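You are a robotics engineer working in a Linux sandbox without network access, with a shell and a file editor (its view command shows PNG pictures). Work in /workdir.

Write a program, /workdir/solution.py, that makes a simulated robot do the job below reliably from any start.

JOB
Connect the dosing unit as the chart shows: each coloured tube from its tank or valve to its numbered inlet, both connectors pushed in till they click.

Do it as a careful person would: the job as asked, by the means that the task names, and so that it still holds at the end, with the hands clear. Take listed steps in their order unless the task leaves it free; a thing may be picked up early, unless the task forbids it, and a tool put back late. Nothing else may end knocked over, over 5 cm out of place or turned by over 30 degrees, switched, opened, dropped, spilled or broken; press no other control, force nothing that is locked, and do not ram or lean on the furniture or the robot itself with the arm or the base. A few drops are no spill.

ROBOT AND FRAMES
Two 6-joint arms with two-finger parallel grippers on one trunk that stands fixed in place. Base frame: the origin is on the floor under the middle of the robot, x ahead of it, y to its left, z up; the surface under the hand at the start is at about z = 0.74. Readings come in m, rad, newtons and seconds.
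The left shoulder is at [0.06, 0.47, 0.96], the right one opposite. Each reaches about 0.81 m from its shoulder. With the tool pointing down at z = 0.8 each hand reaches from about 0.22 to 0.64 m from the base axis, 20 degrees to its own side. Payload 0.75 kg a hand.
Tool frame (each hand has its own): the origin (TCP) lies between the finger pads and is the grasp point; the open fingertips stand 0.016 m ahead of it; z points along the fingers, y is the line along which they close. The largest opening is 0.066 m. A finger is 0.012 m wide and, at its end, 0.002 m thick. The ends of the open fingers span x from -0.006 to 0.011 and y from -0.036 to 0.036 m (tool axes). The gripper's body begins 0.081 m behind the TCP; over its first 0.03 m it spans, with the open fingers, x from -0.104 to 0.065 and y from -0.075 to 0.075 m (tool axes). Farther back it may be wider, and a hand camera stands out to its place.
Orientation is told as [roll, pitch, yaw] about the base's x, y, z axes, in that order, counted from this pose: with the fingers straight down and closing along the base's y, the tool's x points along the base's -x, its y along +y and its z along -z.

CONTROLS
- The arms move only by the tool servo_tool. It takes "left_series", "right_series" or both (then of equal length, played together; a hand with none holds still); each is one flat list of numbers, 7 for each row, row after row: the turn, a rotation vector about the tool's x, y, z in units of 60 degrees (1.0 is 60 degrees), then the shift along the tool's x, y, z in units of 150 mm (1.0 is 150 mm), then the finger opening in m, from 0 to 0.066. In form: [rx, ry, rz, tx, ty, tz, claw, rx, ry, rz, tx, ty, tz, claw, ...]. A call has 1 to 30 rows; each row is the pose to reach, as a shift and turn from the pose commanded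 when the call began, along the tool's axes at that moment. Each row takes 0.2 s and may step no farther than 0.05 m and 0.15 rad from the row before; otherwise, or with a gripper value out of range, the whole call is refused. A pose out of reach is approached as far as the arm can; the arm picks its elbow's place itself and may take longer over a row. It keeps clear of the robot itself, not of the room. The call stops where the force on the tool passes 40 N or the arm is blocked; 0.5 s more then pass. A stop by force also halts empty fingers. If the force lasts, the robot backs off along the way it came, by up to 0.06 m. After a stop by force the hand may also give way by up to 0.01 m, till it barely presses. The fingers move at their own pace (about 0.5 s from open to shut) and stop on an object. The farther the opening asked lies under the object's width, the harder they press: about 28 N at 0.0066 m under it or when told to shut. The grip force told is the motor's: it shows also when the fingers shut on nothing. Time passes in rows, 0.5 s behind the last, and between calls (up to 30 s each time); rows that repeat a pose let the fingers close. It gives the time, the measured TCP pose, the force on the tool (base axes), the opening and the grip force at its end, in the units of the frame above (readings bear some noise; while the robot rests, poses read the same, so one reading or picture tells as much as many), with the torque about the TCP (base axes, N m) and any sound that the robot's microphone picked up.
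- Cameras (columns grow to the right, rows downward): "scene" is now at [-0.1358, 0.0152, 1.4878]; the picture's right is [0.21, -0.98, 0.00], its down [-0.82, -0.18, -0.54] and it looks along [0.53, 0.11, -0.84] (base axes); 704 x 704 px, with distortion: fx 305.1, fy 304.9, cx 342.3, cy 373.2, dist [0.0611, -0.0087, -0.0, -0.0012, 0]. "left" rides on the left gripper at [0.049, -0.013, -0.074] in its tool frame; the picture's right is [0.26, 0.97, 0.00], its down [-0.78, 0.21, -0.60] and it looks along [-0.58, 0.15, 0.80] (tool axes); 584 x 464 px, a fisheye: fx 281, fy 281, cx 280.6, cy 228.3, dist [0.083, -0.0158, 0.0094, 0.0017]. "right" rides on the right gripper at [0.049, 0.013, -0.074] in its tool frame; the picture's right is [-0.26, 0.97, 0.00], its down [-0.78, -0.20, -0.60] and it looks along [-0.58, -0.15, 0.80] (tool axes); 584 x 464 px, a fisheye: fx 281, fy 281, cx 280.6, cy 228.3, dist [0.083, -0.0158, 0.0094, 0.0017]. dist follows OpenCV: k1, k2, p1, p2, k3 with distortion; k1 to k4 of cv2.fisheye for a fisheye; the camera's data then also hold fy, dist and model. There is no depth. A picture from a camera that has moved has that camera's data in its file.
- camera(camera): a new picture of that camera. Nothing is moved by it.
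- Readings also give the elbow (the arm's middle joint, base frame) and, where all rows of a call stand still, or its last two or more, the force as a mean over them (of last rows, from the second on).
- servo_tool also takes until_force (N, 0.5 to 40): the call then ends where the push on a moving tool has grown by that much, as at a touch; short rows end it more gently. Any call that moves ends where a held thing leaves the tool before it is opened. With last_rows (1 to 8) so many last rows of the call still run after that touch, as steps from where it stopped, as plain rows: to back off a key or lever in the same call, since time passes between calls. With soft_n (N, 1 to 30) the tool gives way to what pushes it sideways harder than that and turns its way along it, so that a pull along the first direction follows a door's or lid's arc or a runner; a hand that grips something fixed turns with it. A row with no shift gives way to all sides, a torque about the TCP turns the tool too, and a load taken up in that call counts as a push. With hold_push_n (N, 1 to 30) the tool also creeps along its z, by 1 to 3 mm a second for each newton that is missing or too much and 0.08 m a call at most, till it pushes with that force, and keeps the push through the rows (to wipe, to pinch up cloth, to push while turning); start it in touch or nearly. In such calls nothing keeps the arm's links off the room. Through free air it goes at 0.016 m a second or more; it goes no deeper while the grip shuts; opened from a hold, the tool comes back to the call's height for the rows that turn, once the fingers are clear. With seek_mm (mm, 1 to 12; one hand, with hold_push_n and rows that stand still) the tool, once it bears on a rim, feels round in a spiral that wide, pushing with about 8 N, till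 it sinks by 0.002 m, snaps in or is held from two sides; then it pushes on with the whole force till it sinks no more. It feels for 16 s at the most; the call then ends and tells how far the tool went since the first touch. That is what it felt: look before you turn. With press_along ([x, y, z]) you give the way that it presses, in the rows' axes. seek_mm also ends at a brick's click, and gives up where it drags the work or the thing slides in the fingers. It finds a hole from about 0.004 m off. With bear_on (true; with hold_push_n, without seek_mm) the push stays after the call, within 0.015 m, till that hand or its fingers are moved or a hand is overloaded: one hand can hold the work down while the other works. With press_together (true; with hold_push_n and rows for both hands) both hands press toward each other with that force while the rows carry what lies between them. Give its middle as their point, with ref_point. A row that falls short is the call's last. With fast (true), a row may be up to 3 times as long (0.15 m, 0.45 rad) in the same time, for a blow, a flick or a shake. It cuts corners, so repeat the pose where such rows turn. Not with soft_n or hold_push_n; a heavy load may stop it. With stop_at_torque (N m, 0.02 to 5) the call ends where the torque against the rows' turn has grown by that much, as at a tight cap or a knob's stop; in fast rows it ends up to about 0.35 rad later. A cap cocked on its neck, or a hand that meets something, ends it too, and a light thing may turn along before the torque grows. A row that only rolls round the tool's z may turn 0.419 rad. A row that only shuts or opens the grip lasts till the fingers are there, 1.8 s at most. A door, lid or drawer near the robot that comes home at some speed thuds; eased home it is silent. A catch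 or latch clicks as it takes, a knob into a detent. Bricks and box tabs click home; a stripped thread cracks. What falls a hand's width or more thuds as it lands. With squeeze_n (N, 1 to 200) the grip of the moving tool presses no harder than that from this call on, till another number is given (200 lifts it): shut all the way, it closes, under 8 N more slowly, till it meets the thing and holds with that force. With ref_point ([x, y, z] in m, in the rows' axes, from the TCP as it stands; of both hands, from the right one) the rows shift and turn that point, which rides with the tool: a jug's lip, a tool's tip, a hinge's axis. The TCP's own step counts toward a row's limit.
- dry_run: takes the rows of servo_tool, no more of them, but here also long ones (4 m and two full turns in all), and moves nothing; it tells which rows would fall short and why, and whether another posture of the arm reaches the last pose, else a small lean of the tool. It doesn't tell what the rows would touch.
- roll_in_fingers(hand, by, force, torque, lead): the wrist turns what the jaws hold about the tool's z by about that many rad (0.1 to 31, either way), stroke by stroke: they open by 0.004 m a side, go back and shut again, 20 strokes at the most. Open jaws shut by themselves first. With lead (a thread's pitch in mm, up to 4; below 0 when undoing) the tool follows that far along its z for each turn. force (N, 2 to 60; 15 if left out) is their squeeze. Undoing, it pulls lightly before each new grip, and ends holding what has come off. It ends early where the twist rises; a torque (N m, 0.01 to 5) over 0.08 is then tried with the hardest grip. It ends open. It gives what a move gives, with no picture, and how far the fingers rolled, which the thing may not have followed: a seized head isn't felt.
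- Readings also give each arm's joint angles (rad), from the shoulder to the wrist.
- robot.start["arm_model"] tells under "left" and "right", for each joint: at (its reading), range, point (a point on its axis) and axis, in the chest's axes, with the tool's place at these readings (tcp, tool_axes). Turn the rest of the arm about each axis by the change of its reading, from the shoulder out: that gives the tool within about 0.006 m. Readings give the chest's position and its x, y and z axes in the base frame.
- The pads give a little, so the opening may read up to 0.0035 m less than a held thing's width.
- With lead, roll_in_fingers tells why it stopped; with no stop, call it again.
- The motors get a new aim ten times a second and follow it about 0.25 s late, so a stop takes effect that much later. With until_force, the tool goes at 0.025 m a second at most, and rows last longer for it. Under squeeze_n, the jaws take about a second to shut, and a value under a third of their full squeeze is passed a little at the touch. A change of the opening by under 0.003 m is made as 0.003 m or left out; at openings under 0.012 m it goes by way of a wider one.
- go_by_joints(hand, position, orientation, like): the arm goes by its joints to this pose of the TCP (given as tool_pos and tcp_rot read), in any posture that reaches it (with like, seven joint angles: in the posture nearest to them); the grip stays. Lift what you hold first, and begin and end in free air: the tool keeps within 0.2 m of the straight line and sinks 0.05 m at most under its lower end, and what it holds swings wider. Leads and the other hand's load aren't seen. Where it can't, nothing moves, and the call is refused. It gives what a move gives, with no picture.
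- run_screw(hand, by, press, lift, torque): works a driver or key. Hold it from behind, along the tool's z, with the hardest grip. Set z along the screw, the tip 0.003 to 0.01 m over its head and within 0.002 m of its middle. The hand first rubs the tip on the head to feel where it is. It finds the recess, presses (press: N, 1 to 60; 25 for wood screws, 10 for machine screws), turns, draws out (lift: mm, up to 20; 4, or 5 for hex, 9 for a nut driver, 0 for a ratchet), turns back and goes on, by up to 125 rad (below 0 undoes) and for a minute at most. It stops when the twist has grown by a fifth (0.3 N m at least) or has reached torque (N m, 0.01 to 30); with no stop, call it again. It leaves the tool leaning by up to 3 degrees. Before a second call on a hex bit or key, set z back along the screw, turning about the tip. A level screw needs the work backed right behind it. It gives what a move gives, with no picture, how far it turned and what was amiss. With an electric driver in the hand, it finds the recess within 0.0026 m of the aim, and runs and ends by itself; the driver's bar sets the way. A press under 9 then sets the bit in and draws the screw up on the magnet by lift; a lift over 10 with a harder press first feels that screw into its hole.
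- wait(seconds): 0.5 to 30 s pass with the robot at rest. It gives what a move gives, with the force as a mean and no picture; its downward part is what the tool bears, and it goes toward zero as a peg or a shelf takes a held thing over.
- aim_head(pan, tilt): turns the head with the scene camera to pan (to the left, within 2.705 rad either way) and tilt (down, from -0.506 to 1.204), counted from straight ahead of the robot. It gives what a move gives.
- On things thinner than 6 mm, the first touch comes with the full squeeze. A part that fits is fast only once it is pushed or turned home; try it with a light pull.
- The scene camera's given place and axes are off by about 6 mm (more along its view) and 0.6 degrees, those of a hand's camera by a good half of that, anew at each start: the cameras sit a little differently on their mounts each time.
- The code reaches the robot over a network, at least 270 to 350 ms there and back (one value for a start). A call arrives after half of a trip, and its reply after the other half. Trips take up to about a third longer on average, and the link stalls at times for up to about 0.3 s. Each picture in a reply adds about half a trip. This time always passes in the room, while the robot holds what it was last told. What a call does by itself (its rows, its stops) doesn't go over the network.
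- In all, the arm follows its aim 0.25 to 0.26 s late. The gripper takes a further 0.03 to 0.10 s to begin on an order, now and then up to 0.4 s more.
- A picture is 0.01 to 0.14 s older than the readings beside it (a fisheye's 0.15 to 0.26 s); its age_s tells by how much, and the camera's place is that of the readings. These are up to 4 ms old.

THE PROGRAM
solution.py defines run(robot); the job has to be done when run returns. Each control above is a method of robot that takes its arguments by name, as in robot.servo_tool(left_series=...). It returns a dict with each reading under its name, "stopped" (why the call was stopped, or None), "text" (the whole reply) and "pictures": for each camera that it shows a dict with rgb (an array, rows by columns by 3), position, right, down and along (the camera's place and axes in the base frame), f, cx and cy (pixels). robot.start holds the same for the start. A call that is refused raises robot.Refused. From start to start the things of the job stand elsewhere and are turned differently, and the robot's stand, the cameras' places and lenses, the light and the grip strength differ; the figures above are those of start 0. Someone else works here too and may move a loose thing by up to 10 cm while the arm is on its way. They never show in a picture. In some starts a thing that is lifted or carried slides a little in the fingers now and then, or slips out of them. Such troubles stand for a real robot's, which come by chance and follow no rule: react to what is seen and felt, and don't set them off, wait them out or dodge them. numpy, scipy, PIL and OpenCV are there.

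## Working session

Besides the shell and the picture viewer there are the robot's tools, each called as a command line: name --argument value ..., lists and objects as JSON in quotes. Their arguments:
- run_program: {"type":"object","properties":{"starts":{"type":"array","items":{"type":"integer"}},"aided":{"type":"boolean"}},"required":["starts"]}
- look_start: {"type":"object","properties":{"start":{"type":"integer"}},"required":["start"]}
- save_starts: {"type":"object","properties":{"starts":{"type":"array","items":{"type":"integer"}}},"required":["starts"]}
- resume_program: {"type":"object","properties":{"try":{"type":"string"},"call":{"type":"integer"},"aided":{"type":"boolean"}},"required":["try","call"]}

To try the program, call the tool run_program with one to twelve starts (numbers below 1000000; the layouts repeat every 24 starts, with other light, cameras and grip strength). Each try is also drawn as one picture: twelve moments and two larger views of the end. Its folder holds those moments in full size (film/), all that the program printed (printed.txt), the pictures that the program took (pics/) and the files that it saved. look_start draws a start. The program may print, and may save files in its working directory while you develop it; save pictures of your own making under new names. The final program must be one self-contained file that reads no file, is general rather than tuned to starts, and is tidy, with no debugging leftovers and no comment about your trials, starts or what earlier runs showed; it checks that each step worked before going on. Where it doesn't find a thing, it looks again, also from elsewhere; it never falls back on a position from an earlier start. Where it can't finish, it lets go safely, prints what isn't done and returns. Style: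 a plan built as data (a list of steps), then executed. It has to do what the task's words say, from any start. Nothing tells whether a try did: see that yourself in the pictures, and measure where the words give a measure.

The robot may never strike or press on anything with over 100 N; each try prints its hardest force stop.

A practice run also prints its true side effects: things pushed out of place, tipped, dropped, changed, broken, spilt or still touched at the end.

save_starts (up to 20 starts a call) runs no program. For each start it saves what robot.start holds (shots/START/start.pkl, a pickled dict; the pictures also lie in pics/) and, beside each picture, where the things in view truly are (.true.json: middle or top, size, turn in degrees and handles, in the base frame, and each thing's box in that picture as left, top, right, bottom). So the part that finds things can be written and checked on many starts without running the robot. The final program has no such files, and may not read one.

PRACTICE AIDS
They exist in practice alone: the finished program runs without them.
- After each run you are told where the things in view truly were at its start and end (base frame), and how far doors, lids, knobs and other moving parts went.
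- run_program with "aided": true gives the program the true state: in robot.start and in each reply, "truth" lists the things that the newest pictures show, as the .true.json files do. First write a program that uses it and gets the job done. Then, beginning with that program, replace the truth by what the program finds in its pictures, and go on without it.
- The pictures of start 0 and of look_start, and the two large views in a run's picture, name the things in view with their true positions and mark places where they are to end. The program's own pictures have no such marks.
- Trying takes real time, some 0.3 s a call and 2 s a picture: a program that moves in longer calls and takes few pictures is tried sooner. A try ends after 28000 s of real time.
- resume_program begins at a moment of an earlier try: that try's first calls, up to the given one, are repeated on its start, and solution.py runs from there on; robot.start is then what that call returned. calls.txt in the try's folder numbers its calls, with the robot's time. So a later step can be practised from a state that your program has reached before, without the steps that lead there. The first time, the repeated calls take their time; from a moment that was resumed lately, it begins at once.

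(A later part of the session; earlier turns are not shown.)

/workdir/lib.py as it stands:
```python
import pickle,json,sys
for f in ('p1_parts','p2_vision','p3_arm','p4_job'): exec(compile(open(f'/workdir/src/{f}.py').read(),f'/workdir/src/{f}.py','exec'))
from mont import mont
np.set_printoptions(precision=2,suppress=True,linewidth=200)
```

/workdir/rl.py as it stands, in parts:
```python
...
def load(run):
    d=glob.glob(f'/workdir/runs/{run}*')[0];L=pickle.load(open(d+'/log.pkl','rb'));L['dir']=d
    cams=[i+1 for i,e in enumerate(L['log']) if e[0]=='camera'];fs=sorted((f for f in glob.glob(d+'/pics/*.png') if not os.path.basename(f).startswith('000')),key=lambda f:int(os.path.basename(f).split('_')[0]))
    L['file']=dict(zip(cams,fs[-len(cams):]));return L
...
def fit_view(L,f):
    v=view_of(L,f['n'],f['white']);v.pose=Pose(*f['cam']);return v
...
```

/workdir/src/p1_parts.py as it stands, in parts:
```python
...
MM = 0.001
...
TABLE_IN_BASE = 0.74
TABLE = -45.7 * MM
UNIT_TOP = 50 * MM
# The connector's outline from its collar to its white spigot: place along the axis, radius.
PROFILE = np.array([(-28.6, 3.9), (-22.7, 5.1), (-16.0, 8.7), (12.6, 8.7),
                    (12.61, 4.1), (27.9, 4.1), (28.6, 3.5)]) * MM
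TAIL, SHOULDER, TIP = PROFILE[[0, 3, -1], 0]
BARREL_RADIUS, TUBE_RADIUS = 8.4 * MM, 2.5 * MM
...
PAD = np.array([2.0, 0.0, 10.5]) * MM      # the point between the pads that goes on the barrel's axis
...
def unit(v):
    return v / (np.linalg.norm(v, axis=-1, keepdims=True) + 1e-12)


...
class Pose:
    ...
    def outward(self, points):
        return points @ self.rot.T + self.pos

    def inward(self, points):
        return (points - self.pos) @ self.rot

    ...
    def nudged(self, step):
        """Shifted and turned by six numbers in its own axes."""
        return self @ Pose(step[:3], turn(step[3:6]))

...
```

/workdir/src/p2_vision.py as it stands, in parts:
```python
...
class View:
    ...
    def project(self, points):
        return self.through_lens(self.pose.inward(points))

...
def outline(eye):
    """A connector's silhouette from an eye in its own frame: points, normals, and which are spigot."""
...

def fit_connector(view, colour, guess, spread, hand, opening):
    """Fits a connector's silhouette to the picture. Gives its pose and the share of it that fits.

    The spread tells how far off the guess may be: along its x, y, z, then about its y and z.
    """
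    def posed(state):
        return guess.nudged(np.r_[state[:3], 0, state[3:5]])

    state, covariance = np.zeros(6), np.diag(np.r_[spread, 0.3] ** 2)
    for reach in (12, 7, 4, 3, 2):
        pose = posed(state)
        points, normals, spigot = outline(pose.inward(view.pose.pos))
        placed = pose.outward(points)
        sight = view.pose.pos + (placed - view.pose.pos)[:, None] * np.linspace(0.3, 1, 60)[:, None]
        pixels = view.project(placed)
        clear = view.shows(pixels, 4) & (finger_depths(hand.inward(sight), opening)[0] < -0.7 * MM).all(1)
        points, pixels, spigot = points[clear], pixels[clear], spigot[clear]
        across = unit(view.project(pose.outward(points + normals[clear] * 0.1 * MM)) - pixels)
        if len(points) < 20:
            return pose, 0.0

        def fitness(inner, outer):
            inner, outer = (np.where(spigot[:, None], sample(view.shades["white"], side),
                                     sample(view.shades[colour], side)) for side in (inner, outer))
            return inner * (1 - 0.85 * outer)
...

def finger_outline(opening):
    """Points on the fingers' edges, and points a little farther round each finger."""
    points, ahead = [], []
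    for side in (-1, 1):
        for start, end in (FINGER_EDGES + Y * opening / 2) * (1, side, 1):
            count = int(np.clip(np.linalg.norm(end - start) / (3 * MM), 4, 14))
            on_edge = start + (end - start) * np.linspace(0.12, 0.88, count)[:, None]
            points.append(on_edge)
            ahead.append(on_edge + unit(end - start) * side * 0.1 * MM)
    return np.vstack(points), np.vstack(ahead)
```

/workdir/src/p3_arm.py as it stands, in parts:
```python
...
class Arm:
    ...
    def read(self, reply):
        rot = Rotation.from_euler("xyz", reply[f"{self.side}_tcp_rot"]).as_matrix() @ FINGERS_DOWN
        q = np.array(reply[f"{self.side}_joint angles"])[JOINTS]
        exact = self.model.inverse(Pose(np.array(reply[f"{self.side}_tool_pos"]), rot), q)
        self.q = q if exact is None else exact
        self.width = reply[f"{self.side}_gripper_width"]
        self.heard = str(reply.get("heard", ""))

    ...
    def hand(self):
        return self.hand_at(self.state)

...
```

View /workdir/v/a.png

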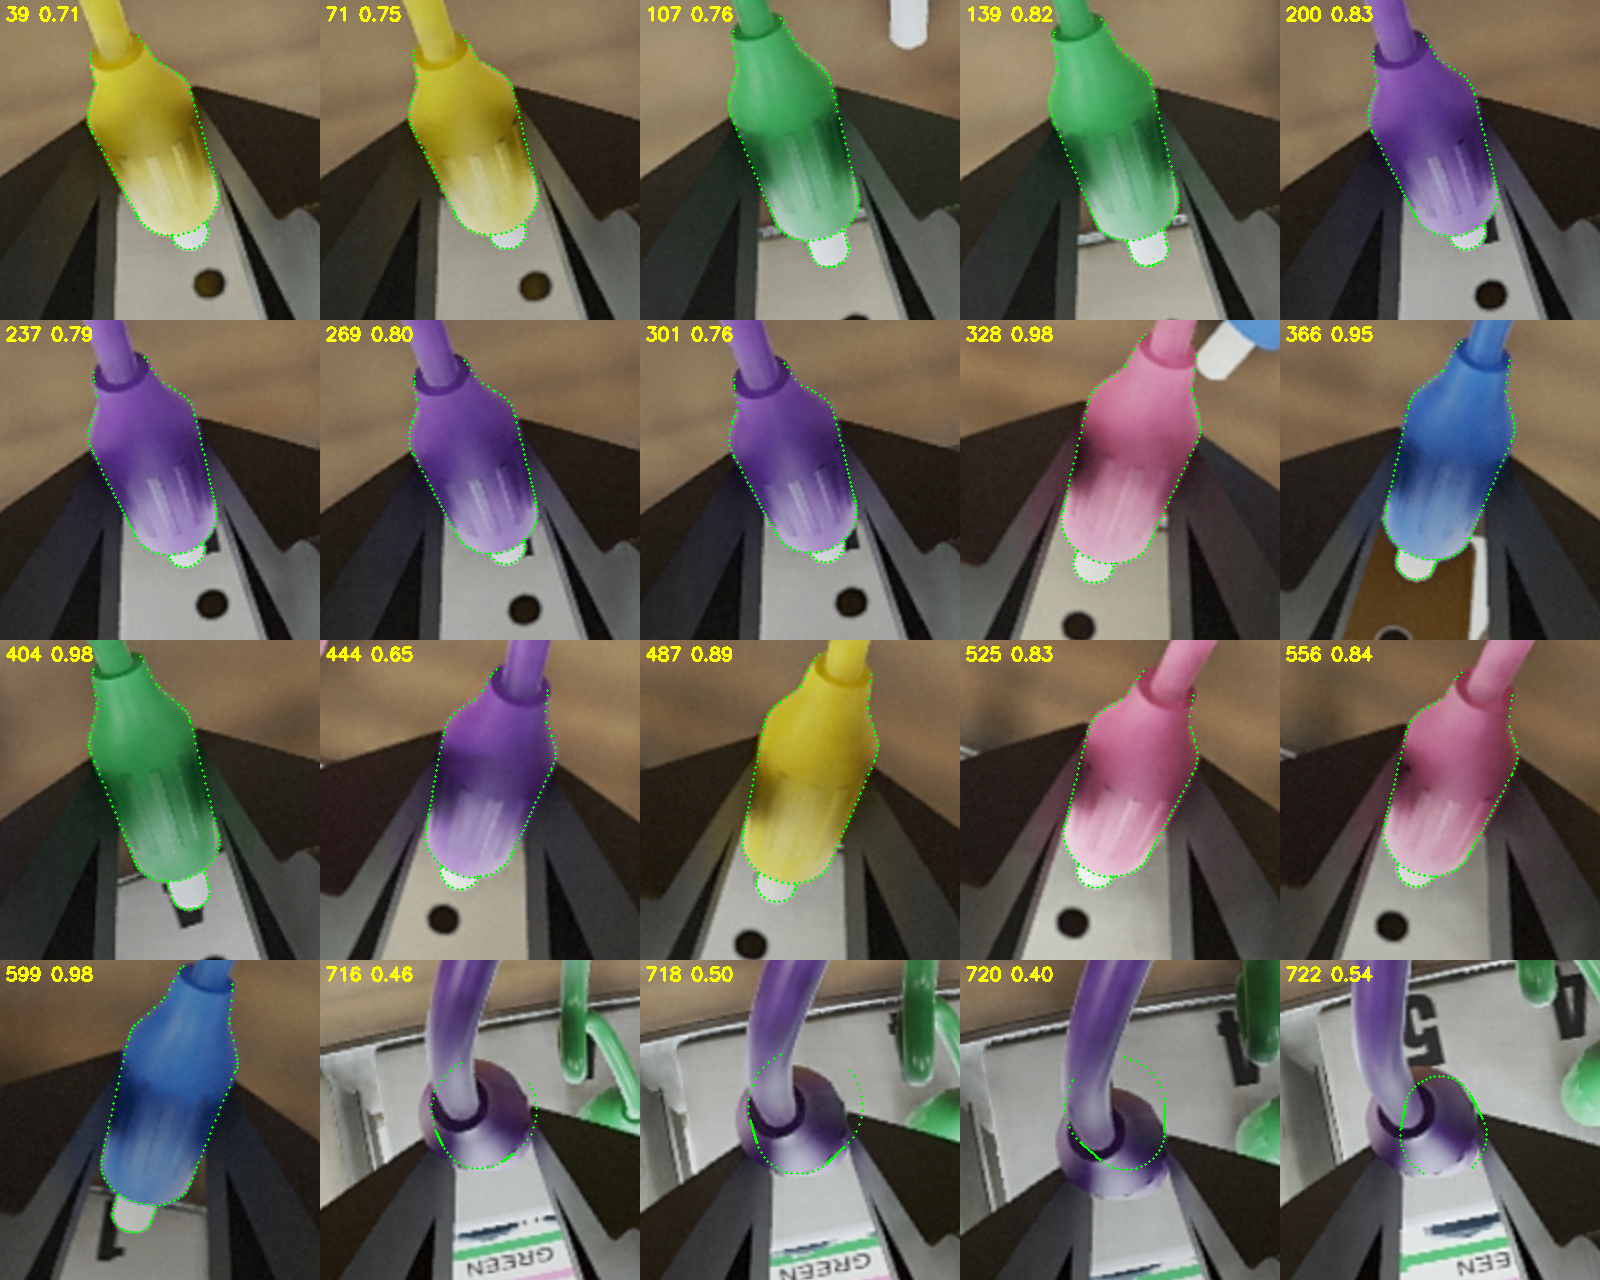

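```bash
cd /workdir && cat > t21.py <<'E'
from rl import *
import sys
OBS=[]
for run in sys.argv[1:]:
  L=load(run)
  for f in L['fits']:
    if f['tag'] not in('held','sight','seat') or f['q']<.65 or f['truth'] is None: continue
    t=f['truth'];p=Pose(*f['pose']);T=np.array(t['centre'])-f['origin']
    if np.linalg.norm(T-p.pos)>.004 or abs(t['tilt']-90)>4: continue
    v=fit_view(L,f);E=[];orig=v.edges
    def spy(px,n,r,fit):
        o=orig(px,n,r,fit);E.append((px,n,o[0],o[1]));return o
    v.edges=spy
    p2,q=fit_connector(v,f['colour'],p,[.001,.001,.001,.03,.03],Pose(*f['hand']),f['width'])
    px,n,e,seen=E[-1];pts,nor,sp=outline(p2.inward(v.pose.pos));u=v.project(p2.outward(pts))
    j=np.linalg.norm(px[:,None]-u,axis=-1).argmin(1);sp=sp[j];s=pts[j,0]
    xy=cv2.fisheye.undistortPoints(e[None].astype(float),np.array([[v.focal[0],0,v.middle[0]],[0,v.focal[1],v.middle[1]],[0,0,1]]),np.array(v.lens,float))[0]
    rays=unit(np.c_[xy,np.ones(len(xy))])@v.pose.rot.T
    OBS.append(dict(tag=f['tag'],colour=f['colour'],side=f['side'],eye=v.pose.pos,rays=rays[seen],sp=sp[seen],s=s[seen],rng=np.linalg.norm(p2.outward(pts[j])-v.pose.pos,axis=1)[seen],pose=p2,T=T,tilt=t['tilt']-90,run=run))
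print(len(OBS))
def sdf(P,poly):
    d=np.full(P.shape[:-1],np.inf)
    for a,b in zip(poly,poly[1:]):
        t=np.clip((P-a)@(b-a)/((b-a)@(b-a)),0,1);d=np.minimum(d,np.linalg.norm(P-a-t[...,None]*(b-a),axis=-1))
    ins=(P[...,0]>poly[0,0])&(P[...,0]<poly[-1,0])&(P[...,1]<np.interp(P[...,0],poly[1:-1,0],poly[1:-1,1]))
    return np.where(ins,-d,d)
names='s_tail r_tail s_col r_col s_cone r_cone s_sh r_sh r_sp s_tip bias dx dy dz'.split()
G=np.array([-28.6,3.9,-22.7,5.1,-16,8.7,12.6,8.7,4.1,28.6,0,0,0,0]);G0=G.copy()
def res(o,G,st):
    p=o['pose'].nudged(np.r_[st[:3]*MM,0,st[3:]*.01]);eye=p.inward(o['eye'])*1e3;rays=o['rays']@p.rot
    P=eye+rays[:,None]*(o['rng'][:,None,None]*1e3+np.arange(-14,14,.4)[:,None]);P=np.stack([P[...,0],np.linalg.norm(P[...,1:],axis=-1)],-1)
    A=np.array([(G[0],-9),(G[0],G[1]),(G[2],G[3]),(G[4],G[5]),(G[6],G[7]),(G[6]+1e-6,-9)]);B=np.array([(0,-9),(0,G[8]),(G[9]-.7,G[8]),(G[9],G[8]-.6),(G[9]+1e-6,-9)])
    d=np.empty(len(P));d[o['sp']]=sdf(P[o['sp']],B).min(1) if o['sp'].any() else 0;d[~o['sp']]=sdf(P[~o['sp']],A).min(1)
    r=(d/(o['rng']*1e3)*281+G[10])/1.0
    return np.r_[r,((p.pos-o['T'])*1e3-G[11:])/.45,(np.degrees(p.rot[2,0])-o['tilt'])/.4]
S=[np.zeros(5) for o in OBS]
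for it in range(4):
    H=np.diag(1/np.array([1,1,1,1,1,1,1,1,1,1,.5,.1,.1,.1])**2);g=H@(G-G0);keep=[]
    for o,st in zip(OBS,S):
        r=res(o,G,st);JG=np.array([res(o,G+e,st)-r for e in np.eye(len(G))*.03]).T/.03;JS=np.array([res(o,G,st+e)-r for e in np.eye(5)*.03]).T/.03
        w=1/(1+(r/.6)**2);w[-4:]=1;Hs=np.linalg.inv(JS.T@(w[:,None]*JS));B=JG.T@(w[:,None]*JS)
        H+=JG.T@(w[:,None]*JG)-B@Hs@B.T;g+=JG.T@(w*r)-B@Hs@JS.T@(w*r);keep.append((Hs,B,JS.T@(w*r)))
    d=-np.linalg.solve(H,g);G=G+d
    S=[st-Hs@(gs+B.T@d) for st,(Hs,B,gs) in zip(S,keep)]
    print(dict(zip(names,G.round(2).tolist())))
for tag in('held','sight','seat'):
    R=[res(o,G,st) for o,st in zip(OBS,S) if o['tag']==tag];s=np.concatenate([o['s'] for o in OBS if o['tag']==tag])*1e3;r=np.concatenate([x[:-4] for x in R])
    print(tag,len(R),np.mean([x[-4:] for x in R],0)*[.45,.45,.45,.4])
    print('   ',' '.join('%.0f:%.2f/%.2f'%(a,np.median(r[(s>=a)&(s<b)]),np.median(np.abs(r[(s>=a)&(s<b)]))) for a,b in zip([-29,-28.5,-23,-16.1,-15.9,-10,-3,4,12.5,12.7,27],[-28.5,-23,-16.1,-15.9,-10,-3,4,12.5,12.7,27,30]) if ((s>=a)&(s<b)).any()))
E
time python t21.py 015
```

```text
131
{'s_tail': -27.95, 'r_tail': 4.03, 's_col': -22.22, 'r_col': 5.08, 's_cone': -15.38, 'r_cone': 8.77, 's_sh': 13.13, 'r_sh': 8.73, 'r_sp': 4.16, 's_tip': 29.37, 'bias': -0.04, 'dx': 0.1, 'dy': 0.02, 'dz': -0.59}
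{'s_tail': -27.92, 'r_tail': 4.06, 's_col': -22.23, 'r_col': 5.05, 's_cone': -15.43, 'r_cone': 8.78, 's_sh': 13.14, 'r_sh': 8.71, 'r_sp': 4.14, 's_tip': 29.39, 'bias': -0.07, 'dx': 0.08, 'dy': 0.02, 'dz': -0.55}
{'s_tail': -27.91, 'r_tail': 4.06, 's_col': -22.22, 'r_col': 5.05, 's_cone': -15.45, 'r_cone': 8.78, 's_sh': 13.13, 'r_sh': 8.71, 'r_sp': 4.13, 's_tip': 29.39, 'bias': -0.09, 'dx': 0.07, 'dy': 0.02, 'dz': -0.54}
{'s_tail': -27.91, 'r_tail': 4.06, 's_col': -22.22, 'r_col': 5.03, 's_cone': -15.45, 'r_cone': 8.77, 's_sh': 13.11, 'r_sh': 8.69, 'r_sp': 4.11, 's_tip': 29.37, 'bias': -0.12, 'dx': 0.07, 'dy': 0.02, 'dz': -0.53}
held 63 [ 0.09 -0.02 -0.29  0.01]
    -29:0.01/0.15 -28:-0.07/0.16 -23:0.03/0.14 -16:-0.14/0.25 -16:-0.12/0.36 4:-0.06/0.16 12:-0.08/0.13 13:0.02/0.15 27:0.03/0.14
sight 59 [ 0.01  0.05  0.13 -0.03]
    -29:-0.06/0.14 -28:0.06/0.12 -23:0.01/0.11 -16:-0.18/0.23 -16:0.15/0.32 -10:0.31/0.31 -3:0.35/0.35 4:-0.07/0.18 12:-0.05/0.13 13:-0.01/0.11 27:-0.05/0.11
seat 9 [-0.53 -0.15 -0.01  0.05]
    -29:-0.00/0.12 -28:0.15/0.16 -23:0.17/0.17 -16:-0.16/0.26 -16:0.14/0.27 -10:0.26/0.26 -3:0.27/0.27 4:-0.14/0.23 12:-0.07/0.20
real	0m18.485s
user	0m18.253s
sys	0m0.325s
```

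```bash
cd /workdir && python - <<'E'
p='src/p1_parts.py';s=open(p).read()
a=s.index('PROFILE = np');b=s.index('TAIL, SHOULDER')
s=s[:a]+'''PROFILE = np.array([(-27.9, 4.05), (-22.2, 5.05), (-15.45, 8.8), (13.1, 8.7),
                    (13.11, 4.1), (28.7, 4.1), (29.4, 3.5)]) * MM
'''+s[b:]
s=s.replace('TABLE = -45.7 * MM','TABLE = -46 * MM')
open(p,'w').write(s)
E
sed -i 's/\.7856\]/.786]/' src/dev.py
cat > t22.py <<'E'
from rl import *
import sys,lib
src=open('src/p2_vision.py').read();src=src[src.index('def fit_connector'):src.index('def finger_outline')]
data=[]
for run in sys.argv[1:]:
  L=load(run)
  for f in L['fits']:
    if f['tag'] not in('held','sight','seat') or f['q']<.6 or f['truth'] is None: continue
    t=f['truth'];p=Pose(*f['pose']);T=np.array(t['centre'])-np.r_[f['origin'][:2],.786]
    if np.linalg.norm(T-p.pos)>.004 or abs(t['tilt']-90)>4: continue
    if f['tag']=='sight' and (Pose(*f['hand']).inward(p.pos))[2]>.02: continue
    data.append((f,fit_view(L,f),p,T,t['tilt']-90))
def ev(name,code):
    g=dict(vars(lib));exec(code,g);out={}
    for f,v,p,T,tilt in data:
        sp=[.003,.0007,.003,.06,.025] if f['tag']!='seat' else [.004,.0004,.0004,.015,.015]
        p2,q=g['fit_connector'](v,f['colour'],p,sp,Pose(*f['hand']),f['width'])
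        pitch=np.degrees(np.arcsin(Pose(*f['hand']).rot[0,2]))
        out.setdefault(f['tag']+(' '+f['side']+(' hi' if pitch>20 else ' lo') if f['tag']=='held' else ''),[]).append(np.r_[(p2.pos-T)*1e3,np.degrees(p2.rot[2,0])-tilt,q])
    print(name)
    for k in sorted(out): print('  %-14s'%k,len(out[k]),np.mean(out[k],0),np.std(out[k],0))
ev('base',src)
ev('nobias',src.replace('np.r_[spread, 0.3]','np.r_[spread, 0.05]'))
m=src.replace("        points, pixels, spigot = points[clear]","        clear &= np.abs(hand.inward(placed)[:, 1]) < opening / 2 - 0.0*MM + (np.linalg.norm((hand.inward(placed)-PAD)[:,[0,2]],axis=1)>RR*MM)\n        points, pixels, spigot = points[clear]")
for rr in ('12','15'):
  ev('skip pads'+rr,m.replace('RR',rr).replace('opening / 2 - 0.0*MM','opening / 2 - 8*MM'))
  ev('skip pads nobias'+rr,m.replace('RR',rr).replace('opening / 2 - 0.0*MM','opening / 2 - 8*MM').replace('np.r_[spread, 0.3]','np.r_[spread, 0.05]'))
E
python t22.py 015
```

```text
base
  held left hi   12 [ 0.68  0.22 -1.16  1.    0.87] [0.32 0.28 0.5  0.37 0.07]
  held left lo   16 [ 0.31  0.1  -1.02  0.71  0.97] [0.57 0.29 0.4  0.58 0.03]
  held right hi  24 [ 0.83 -0.12 -0.8   0.49  0.84] [0.47 0.28 0.33 0.32 0.06]
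  held right lo  12 [ 0.3  -0.16 -0.52  0.46  0.89] [0.49 0.29 0.45 0.33 0.08]
  seat           9 [-0.75 -0.15  0.13 -0.46  0.98] [0.21 0.26 0.17 0.47 0.02]
  sight          12 [ 0.43  0.21 -0.38  0.12  0.95] [0.51 0.46 0.31 0.22 0.04]
nobias
  held left hi   12 [ 0.44  0.22 -0.98  0.99  0.87] [0.28 0.27 0.47 0.36 0.07]
  held left lo   16 [ 0.04  0.08 -0.76  0.62  0.97] [0.42 0.29 0.28 0.54 0.03]
  held right hi  24 [ 0.56 -0.08 -0.59  0.41  0.84] [0.44 0.28 0.33 0.28 0.06]
  held right lo  12 [ 0.79 -0.18 -1.1   0.67  0.89] [0.52 0.3  0.42 0.33 0.08]
  seat           9 [-0.92 -0.14  0.32 -0.41  0.98] [0.17 0.27 0.13 0.45 0.02]
  sight          12 [-0.13  0.15  0.11 -0.04  0.95] [0.26 0.39 0.23 0.19 0.04]
skip pads12
  held left hi   12 [ 0.59  0.23 -1.11  1.01  0.86] [0.36 0.28 0.53 0.49 0.08]
  held left lo   16 [ 0.26  0.09 -0.96  0.63  0.97] [0.57 0.29 0.41 0.64 0.03]
  held right hi  24 [ 1.1  -0.14 -0.99  0.81  0.75] [0.89 0.27 0.52 0.9  0.11]
  held right lo  12 [ 0.16 -0.13 -0.37  0.27  0.85] [0.42 0.29 0.4  0.33 0.12]
  seat           9 [-0.75 -0.15  0.13 -0.46  0.98] [0.21 0.26 0.17 0.47 0.02]
  sight          12 [ 0.4   0.23 -0.36  0.35  0.94] [0.53 0.46 0.39 0.39 0.06]
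skip pads nobias12
  held left hi   12 [ 0.43  0.23 -1.    1.05  0.85] [0.37 0.28 0.55 0.57 0.08]
  held left lo   16 [ 0.    0.07 -0.72  0.57  0.97] [0.42 0.29 0.3  0.59 0.03]
  held right hi  24 [ 0.86 -0.11 -0.81  0.78  0.76] [0.86 0.27 0.52 0.87 0.11]
  held right lo  12 [ 0.56 -0.15 -0.83  0.43  0.85] [0.45 0.29 0.41 0.32 0.11]
  seat           9 [-0.92 -0.14  0.32 -0.41  0.98] [0.17 0.27 0.13 0.45 0.02]
  sight          12 [ 0.14  0.2  -0.14  0.31  0.94] [0.39 0.41 0.32 0.37 0.06]
skip pads15
  held left hi   12 [ 0.57  0.23 -1.1   1.06  0.71] [0.38 0.29 0.55 0.47 0.06]
  held left lo   16 [ 0.22  0.09 -0.91  0.44  0.91] [0.82 0.29 0.52 0.95 0.05]
  held right hi  24 [ 1.38 -0.06 -1.19  1.09  0.55] [1.25 0.35 0.81 1.5  0.08]
  held right lo  12 [ 0.12 -0.11 -0.35  0.27  0.75] [0.36 0.29 0.37 0.33 0.12]
  seat           9 [-0.75 -0.15  0.13 -0.46  0.98] [0.21 0.26 0.17 0.47 0.02]
  sight          12 [ 0.4   0.23 -0.36  0.34  0.95] [0.52 0.47 0.38 0.39 0.06]
skip pads nobias15
  held left hi   12 [ 0.44  0.23 -1.01  1.1   0.71] [0.38 0.28 0.54 0.55 0.06]
  held left lo   16 [-0.08  0.06 -0.62  0.34  0.9 ] [0.67 0.29 0.38 0.94 0.05]
  held right hi  24 [ 1.14 -0.04 -1.    1.13  0.56] [1.33 0.34 0.87 1.68 0.07]
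  held right lo  12 [ 0.47 -0.13 -0.76  0.41  0.74] [0.36 0.29 0.39 0.32 0.12]
  seat           9 [-0.92 -0.14  0.32 -0.41  0.98] [0.17 0.27 0.13 0.45 0.02]
  sight          12 [ 0.13  0.19 -0.13  0.29  0.95] [0.41 0.41 0.32 0.37 0.06]
```

```bash
cd /workdir && wc -l src/*.py && cat src/p1_parts.py
```

```text
   48 src/dev.py
   56 src/motion.py
  193 src/p1_parts.py
  357 src/p2_vision.py
  257 src/p3_arm.py
  384 src/p4_job.py
 1295 total
"""Connects the dosing unit: every tube from its tank or valve to its inlet, pushed in till it clicks.

Places are given in the unit's frame, in metres: the origin is the mouth of inlet 3, x points into
the ports, y to the left and z up. The frame is found in the pictures at every start.
"""
import itertools
from dataclasses import dataclass, replace
from functools import cached_property

import cv2
import numpy as np
from scipy import ndimage
from scipy.spatial.transform import Rotation

# ---------------------------------------------------------------- the job and its parts

X, Y, Z = np.eye(3)
MM = 0.001

CHART = {
    "blue": ("WATER", "inlet 1"),
    "yellow": ("DISH SOAP", "inlet 2"),
    "pink": ("HAND SOAP", "inlet 3"),
    "green": ("FLOOR CLEANER", "inlet 4"),
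    "purple": ("GLASS CLEANER", "inlet 5"),
}
TUBE_OF = {port: colour for colour, ports in CHART.items() for port in ports}
PORTS = {name: Y * y * MM for name, y in {
    "WATER": 329.6, "HAND SOAP": 249.8, "GLASS CLEANER": 163.0,
    "inlet 1": 84.0, "inlet 2": 42.0, "inlet 3": 0.0, "inlet 4": -42.0, "inlet 5": -84.0,
    "DISH SOAP": -165.0, "FLOOR CLEANER": -252.2}.items()}

TABLE_IN_BASE = 0.74
TABLE = -46 * MM
UNIT_TOP = 50 * MM

# The connector's outline from its collar to its white spigot: place along the axis, radius.
PROFILE = np.array([(-27.9, 4.05), (-22.2, 5.05), (-15.45, 8.8), (13.1, 8.7),
                    (13.11, 4.1), (28.7, 4.1), (29.4, 3.5)]) * MM
TAIL, SHOULDER, TIP = PROFILE[[0, 3, -1], 0]
BARREL_RADIUS, TUBE_RADIUS = 8.4 * MM, 2.5 * MM
HOME_DEPTH = TIP - SHOULDER
LYING = TABLE + BARREL_RADIUS

# Lowest and highest hue (degrees) and the saturation from which a pixel counts in full.
COLOURS = {"blue": (190, 242, 0.35), "purple": (254, 298, 0.28), "pink": (304, 354, 0.17),
           "yellow": (43, 75, 0.48), "green": (90, 170, 0.3)}


@dataclass
class Mark:
    """A dark spot on the unit: its centroid, its upward direction and the spread of its ink."""
    point: np.ndarray
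    up: np.ndarray
    spread: tuple
    port: str = None


MARKS = [Mark(point, Z, (2.05, 2.05) if name == "WATER" else (2.47, 2.47), name)
         for name, point in PORTS.items()]
for digit_y, front, top in [(83.1, (1.9, 6.4), (2.1, 7.9)), (41.7, (3.1, 6.9), (3.8, 8.6)),
                            (-0.4, (3.1, 6.5), (3.85, 8.2)), (-42.5, (3.05, 6.0), (3.8, 7.4)),
                            (-83.8, (3.15, 6.6), (4.0, 8.1))]:
    MARKS.append(Mark(np.array([0.0, digit_y, -27.7]) * MM, Z, front))
    MARKS.append(Mark(np.array([19.8, digit_y, 26.0]) * MM, X, top))
MARK_POINTS = np.array([mark.point for mark in MARKS])

# The hand, in the tool's frame. A finger's edges are counted outward from its pad.
FINGERS_DOWN = np.diag([-1.0, 1.0, -1.0])
FINGER_EDGES = np.array([[(-22.6, 5.6, -40), (-2.2, 0, 16)], [(-2.2, 0, 16), (7.5, 0, 16)],
                         [(7.5, 2.1, 16), (14.8, 17.8, -20)]]) * MM
HAND_BODY = np.array(list(itertools.product((-104, -30, 65), (-75, 0, 75), (-81,)))) * MM
PAD = np.array([2.0, 0.0, 10.5]) * MM      # the point between the pads that goes on the barrel's axis
GRIP_AT = -5 * MM                          # and where along that axis
WIDE, NARROW = 0.066, 0.027


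class Setback(Exception):
    """A step did not work out."""


# ---------------------------------------------------------------- geometry

def unit(v):
    return v / (np.linalg.norm(v, axis=-1, keepdims=True) + 1e-12)


def turn(vector):
    return Rotation.from_rotvec(vector).as_matrix()


def rotvec(matrix):
    return Rotation.from_matrix(matrix).as_rotvec()


def ramp(value, zero, one):
    return np.clip((value - zero) / (one - zero), 0, 1)


@dataclass
class Pose:
    pos: np.ndarray
    rot: np.ndarray

    def __matmul__(self, other):
        return Pose(self.outward(other.pos), self.rot @ other.rot)

    def inverse(self):
        return Pose(-self.pos @ self.rot, self.rot.T)

    def outward(self, points):
        return points @ self.rot.T + self.pos

    def inward(self, points):
        return (points - self.pos) @ self.rot

    def shifted(self, shift):
        return Pose(self.pos + shift, self.rot)

    def nudged(self, step):
        """Shifted and turned by six numbers in its own axes."""
        return self @ Pose(step[:3], turn(step[3:6]))

    def towards(self, other, share):
        swing = turn(rotvec(other.rot @ self.rot.T) * share)
        return Pose(self.pos + (other.pos - self.pos) * share, swing @ self.rot)

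    def apart(self, other):
        return np.linalg.norm(other.pos - self.pos), np.linalg.norm(rotvec(other.rot @ self.rot.T))


def pointing(centre, axis):
    """The pose of a connector: x along its axis, y level."""
    side = unit(np.cross(Z, axis))
    return Pose(np.array(centre, float), np.array([axis, side, np.cross(axis, side)]).T)


def seated(port, depth=HOME_DEPTH):
    """The pose of a connector whose tip is this deep in the port."""
    return pointing(PORTS[port] + X * (depth - TIP), X)


def attitude(heading, pitch, lean=0.0):
    """Tool axes: fingers pitched forward, leaned about the heading, then headed (degrees)."""
    heading, pitch, lean = np.radians([heading, pitch, lean])
    return turn(Z * heading) @ turn(X * lean) @ turn(-Y * pitch) @ FINGERS_DOWN


def gripping(connector, pitch, lean):
    """The pose of a hand that takes this connector with its fingertips just clear of the table."""
    rot = attitude(0, pitch, lean)
    hand = connector @ Pose(X * GRIP_AT - rot @ PAD, rot)
    tips = (FINGER_EDGES[1] + Y * NARROW / 2) * np.array([[(1, 1, 1)], [(1, -1, 1)]])
    return withdrawn(hand, max(0.0, TABLE + 0.5 * MM - hand.outward(tips)[..., 2].min()))


def withdrawn(hand, distance):
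    return hand.shifted(-distance * hand.rot[:, 2])


def leaned(pose, lean):
    return pose @ Pose(np.zeros(3), turn(X * np.radians(lean)))


def in_fingers(centre, axis):
    """The pose, in the tool's frame, of a connector that the pads have centred between them."""
    axis = unit(axis * (1, 0, 1))
    return Pose(centre * (1, 0, 1), np.array([axis, Y, np.cross(axis, Y)]).T)


def finger_depths(points, opening):
    """How deep points of the tool's frame lie within a finger, and within the gap between the two."""
    (front_top, front), _, (rear, rear_top) = FINGER_EDGES
    up = front[2] - points[..., 2]
    front_slope = (front_top - front) / (front[2] - front_top[2])
    rear_slope = (rear_top - rear) / (rear[2] - rear_top[2])
    within = np.minimum(up, np.minimum(points[..., 0] - front[0] - front_slope[0] * up,
                                       rear[0] + rear_slope[0] * up - points[..., 0]))
    out = np.abs(points[..., 1]) - opening / 2
    return (np.minimum(within, np.minimum(out, rear[1] + rear_slope[1] * up - out)),
            np.minimum(within, -out))


def estimate(misses, mean, covariance, start=None, rounds=4):
    """The likeliest state and its covariance, from a prior and from misses told in sigmas."""
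    state, prior = (mean if start is None else start).copy(), np.linalg.inv(covariance)
    for _ in range(rounds):
        miss = misses(state)
        slope = np.array([misses(state + step) - miss for step in np.eye(len(state)) * 1e-6]).T * 1e6
        weight = 1 / (1 + (miss / max(2.0, 2 * np.median(np.abs(miss)))) ** 2)
        information = slope.T @ (weight[:, None] * slope) + prior
        state = state - np.linalg.solve(information, slope.T @ (weight * miss) + prior @ (state - mean))
    return state, np.linalg.inv(information)
```

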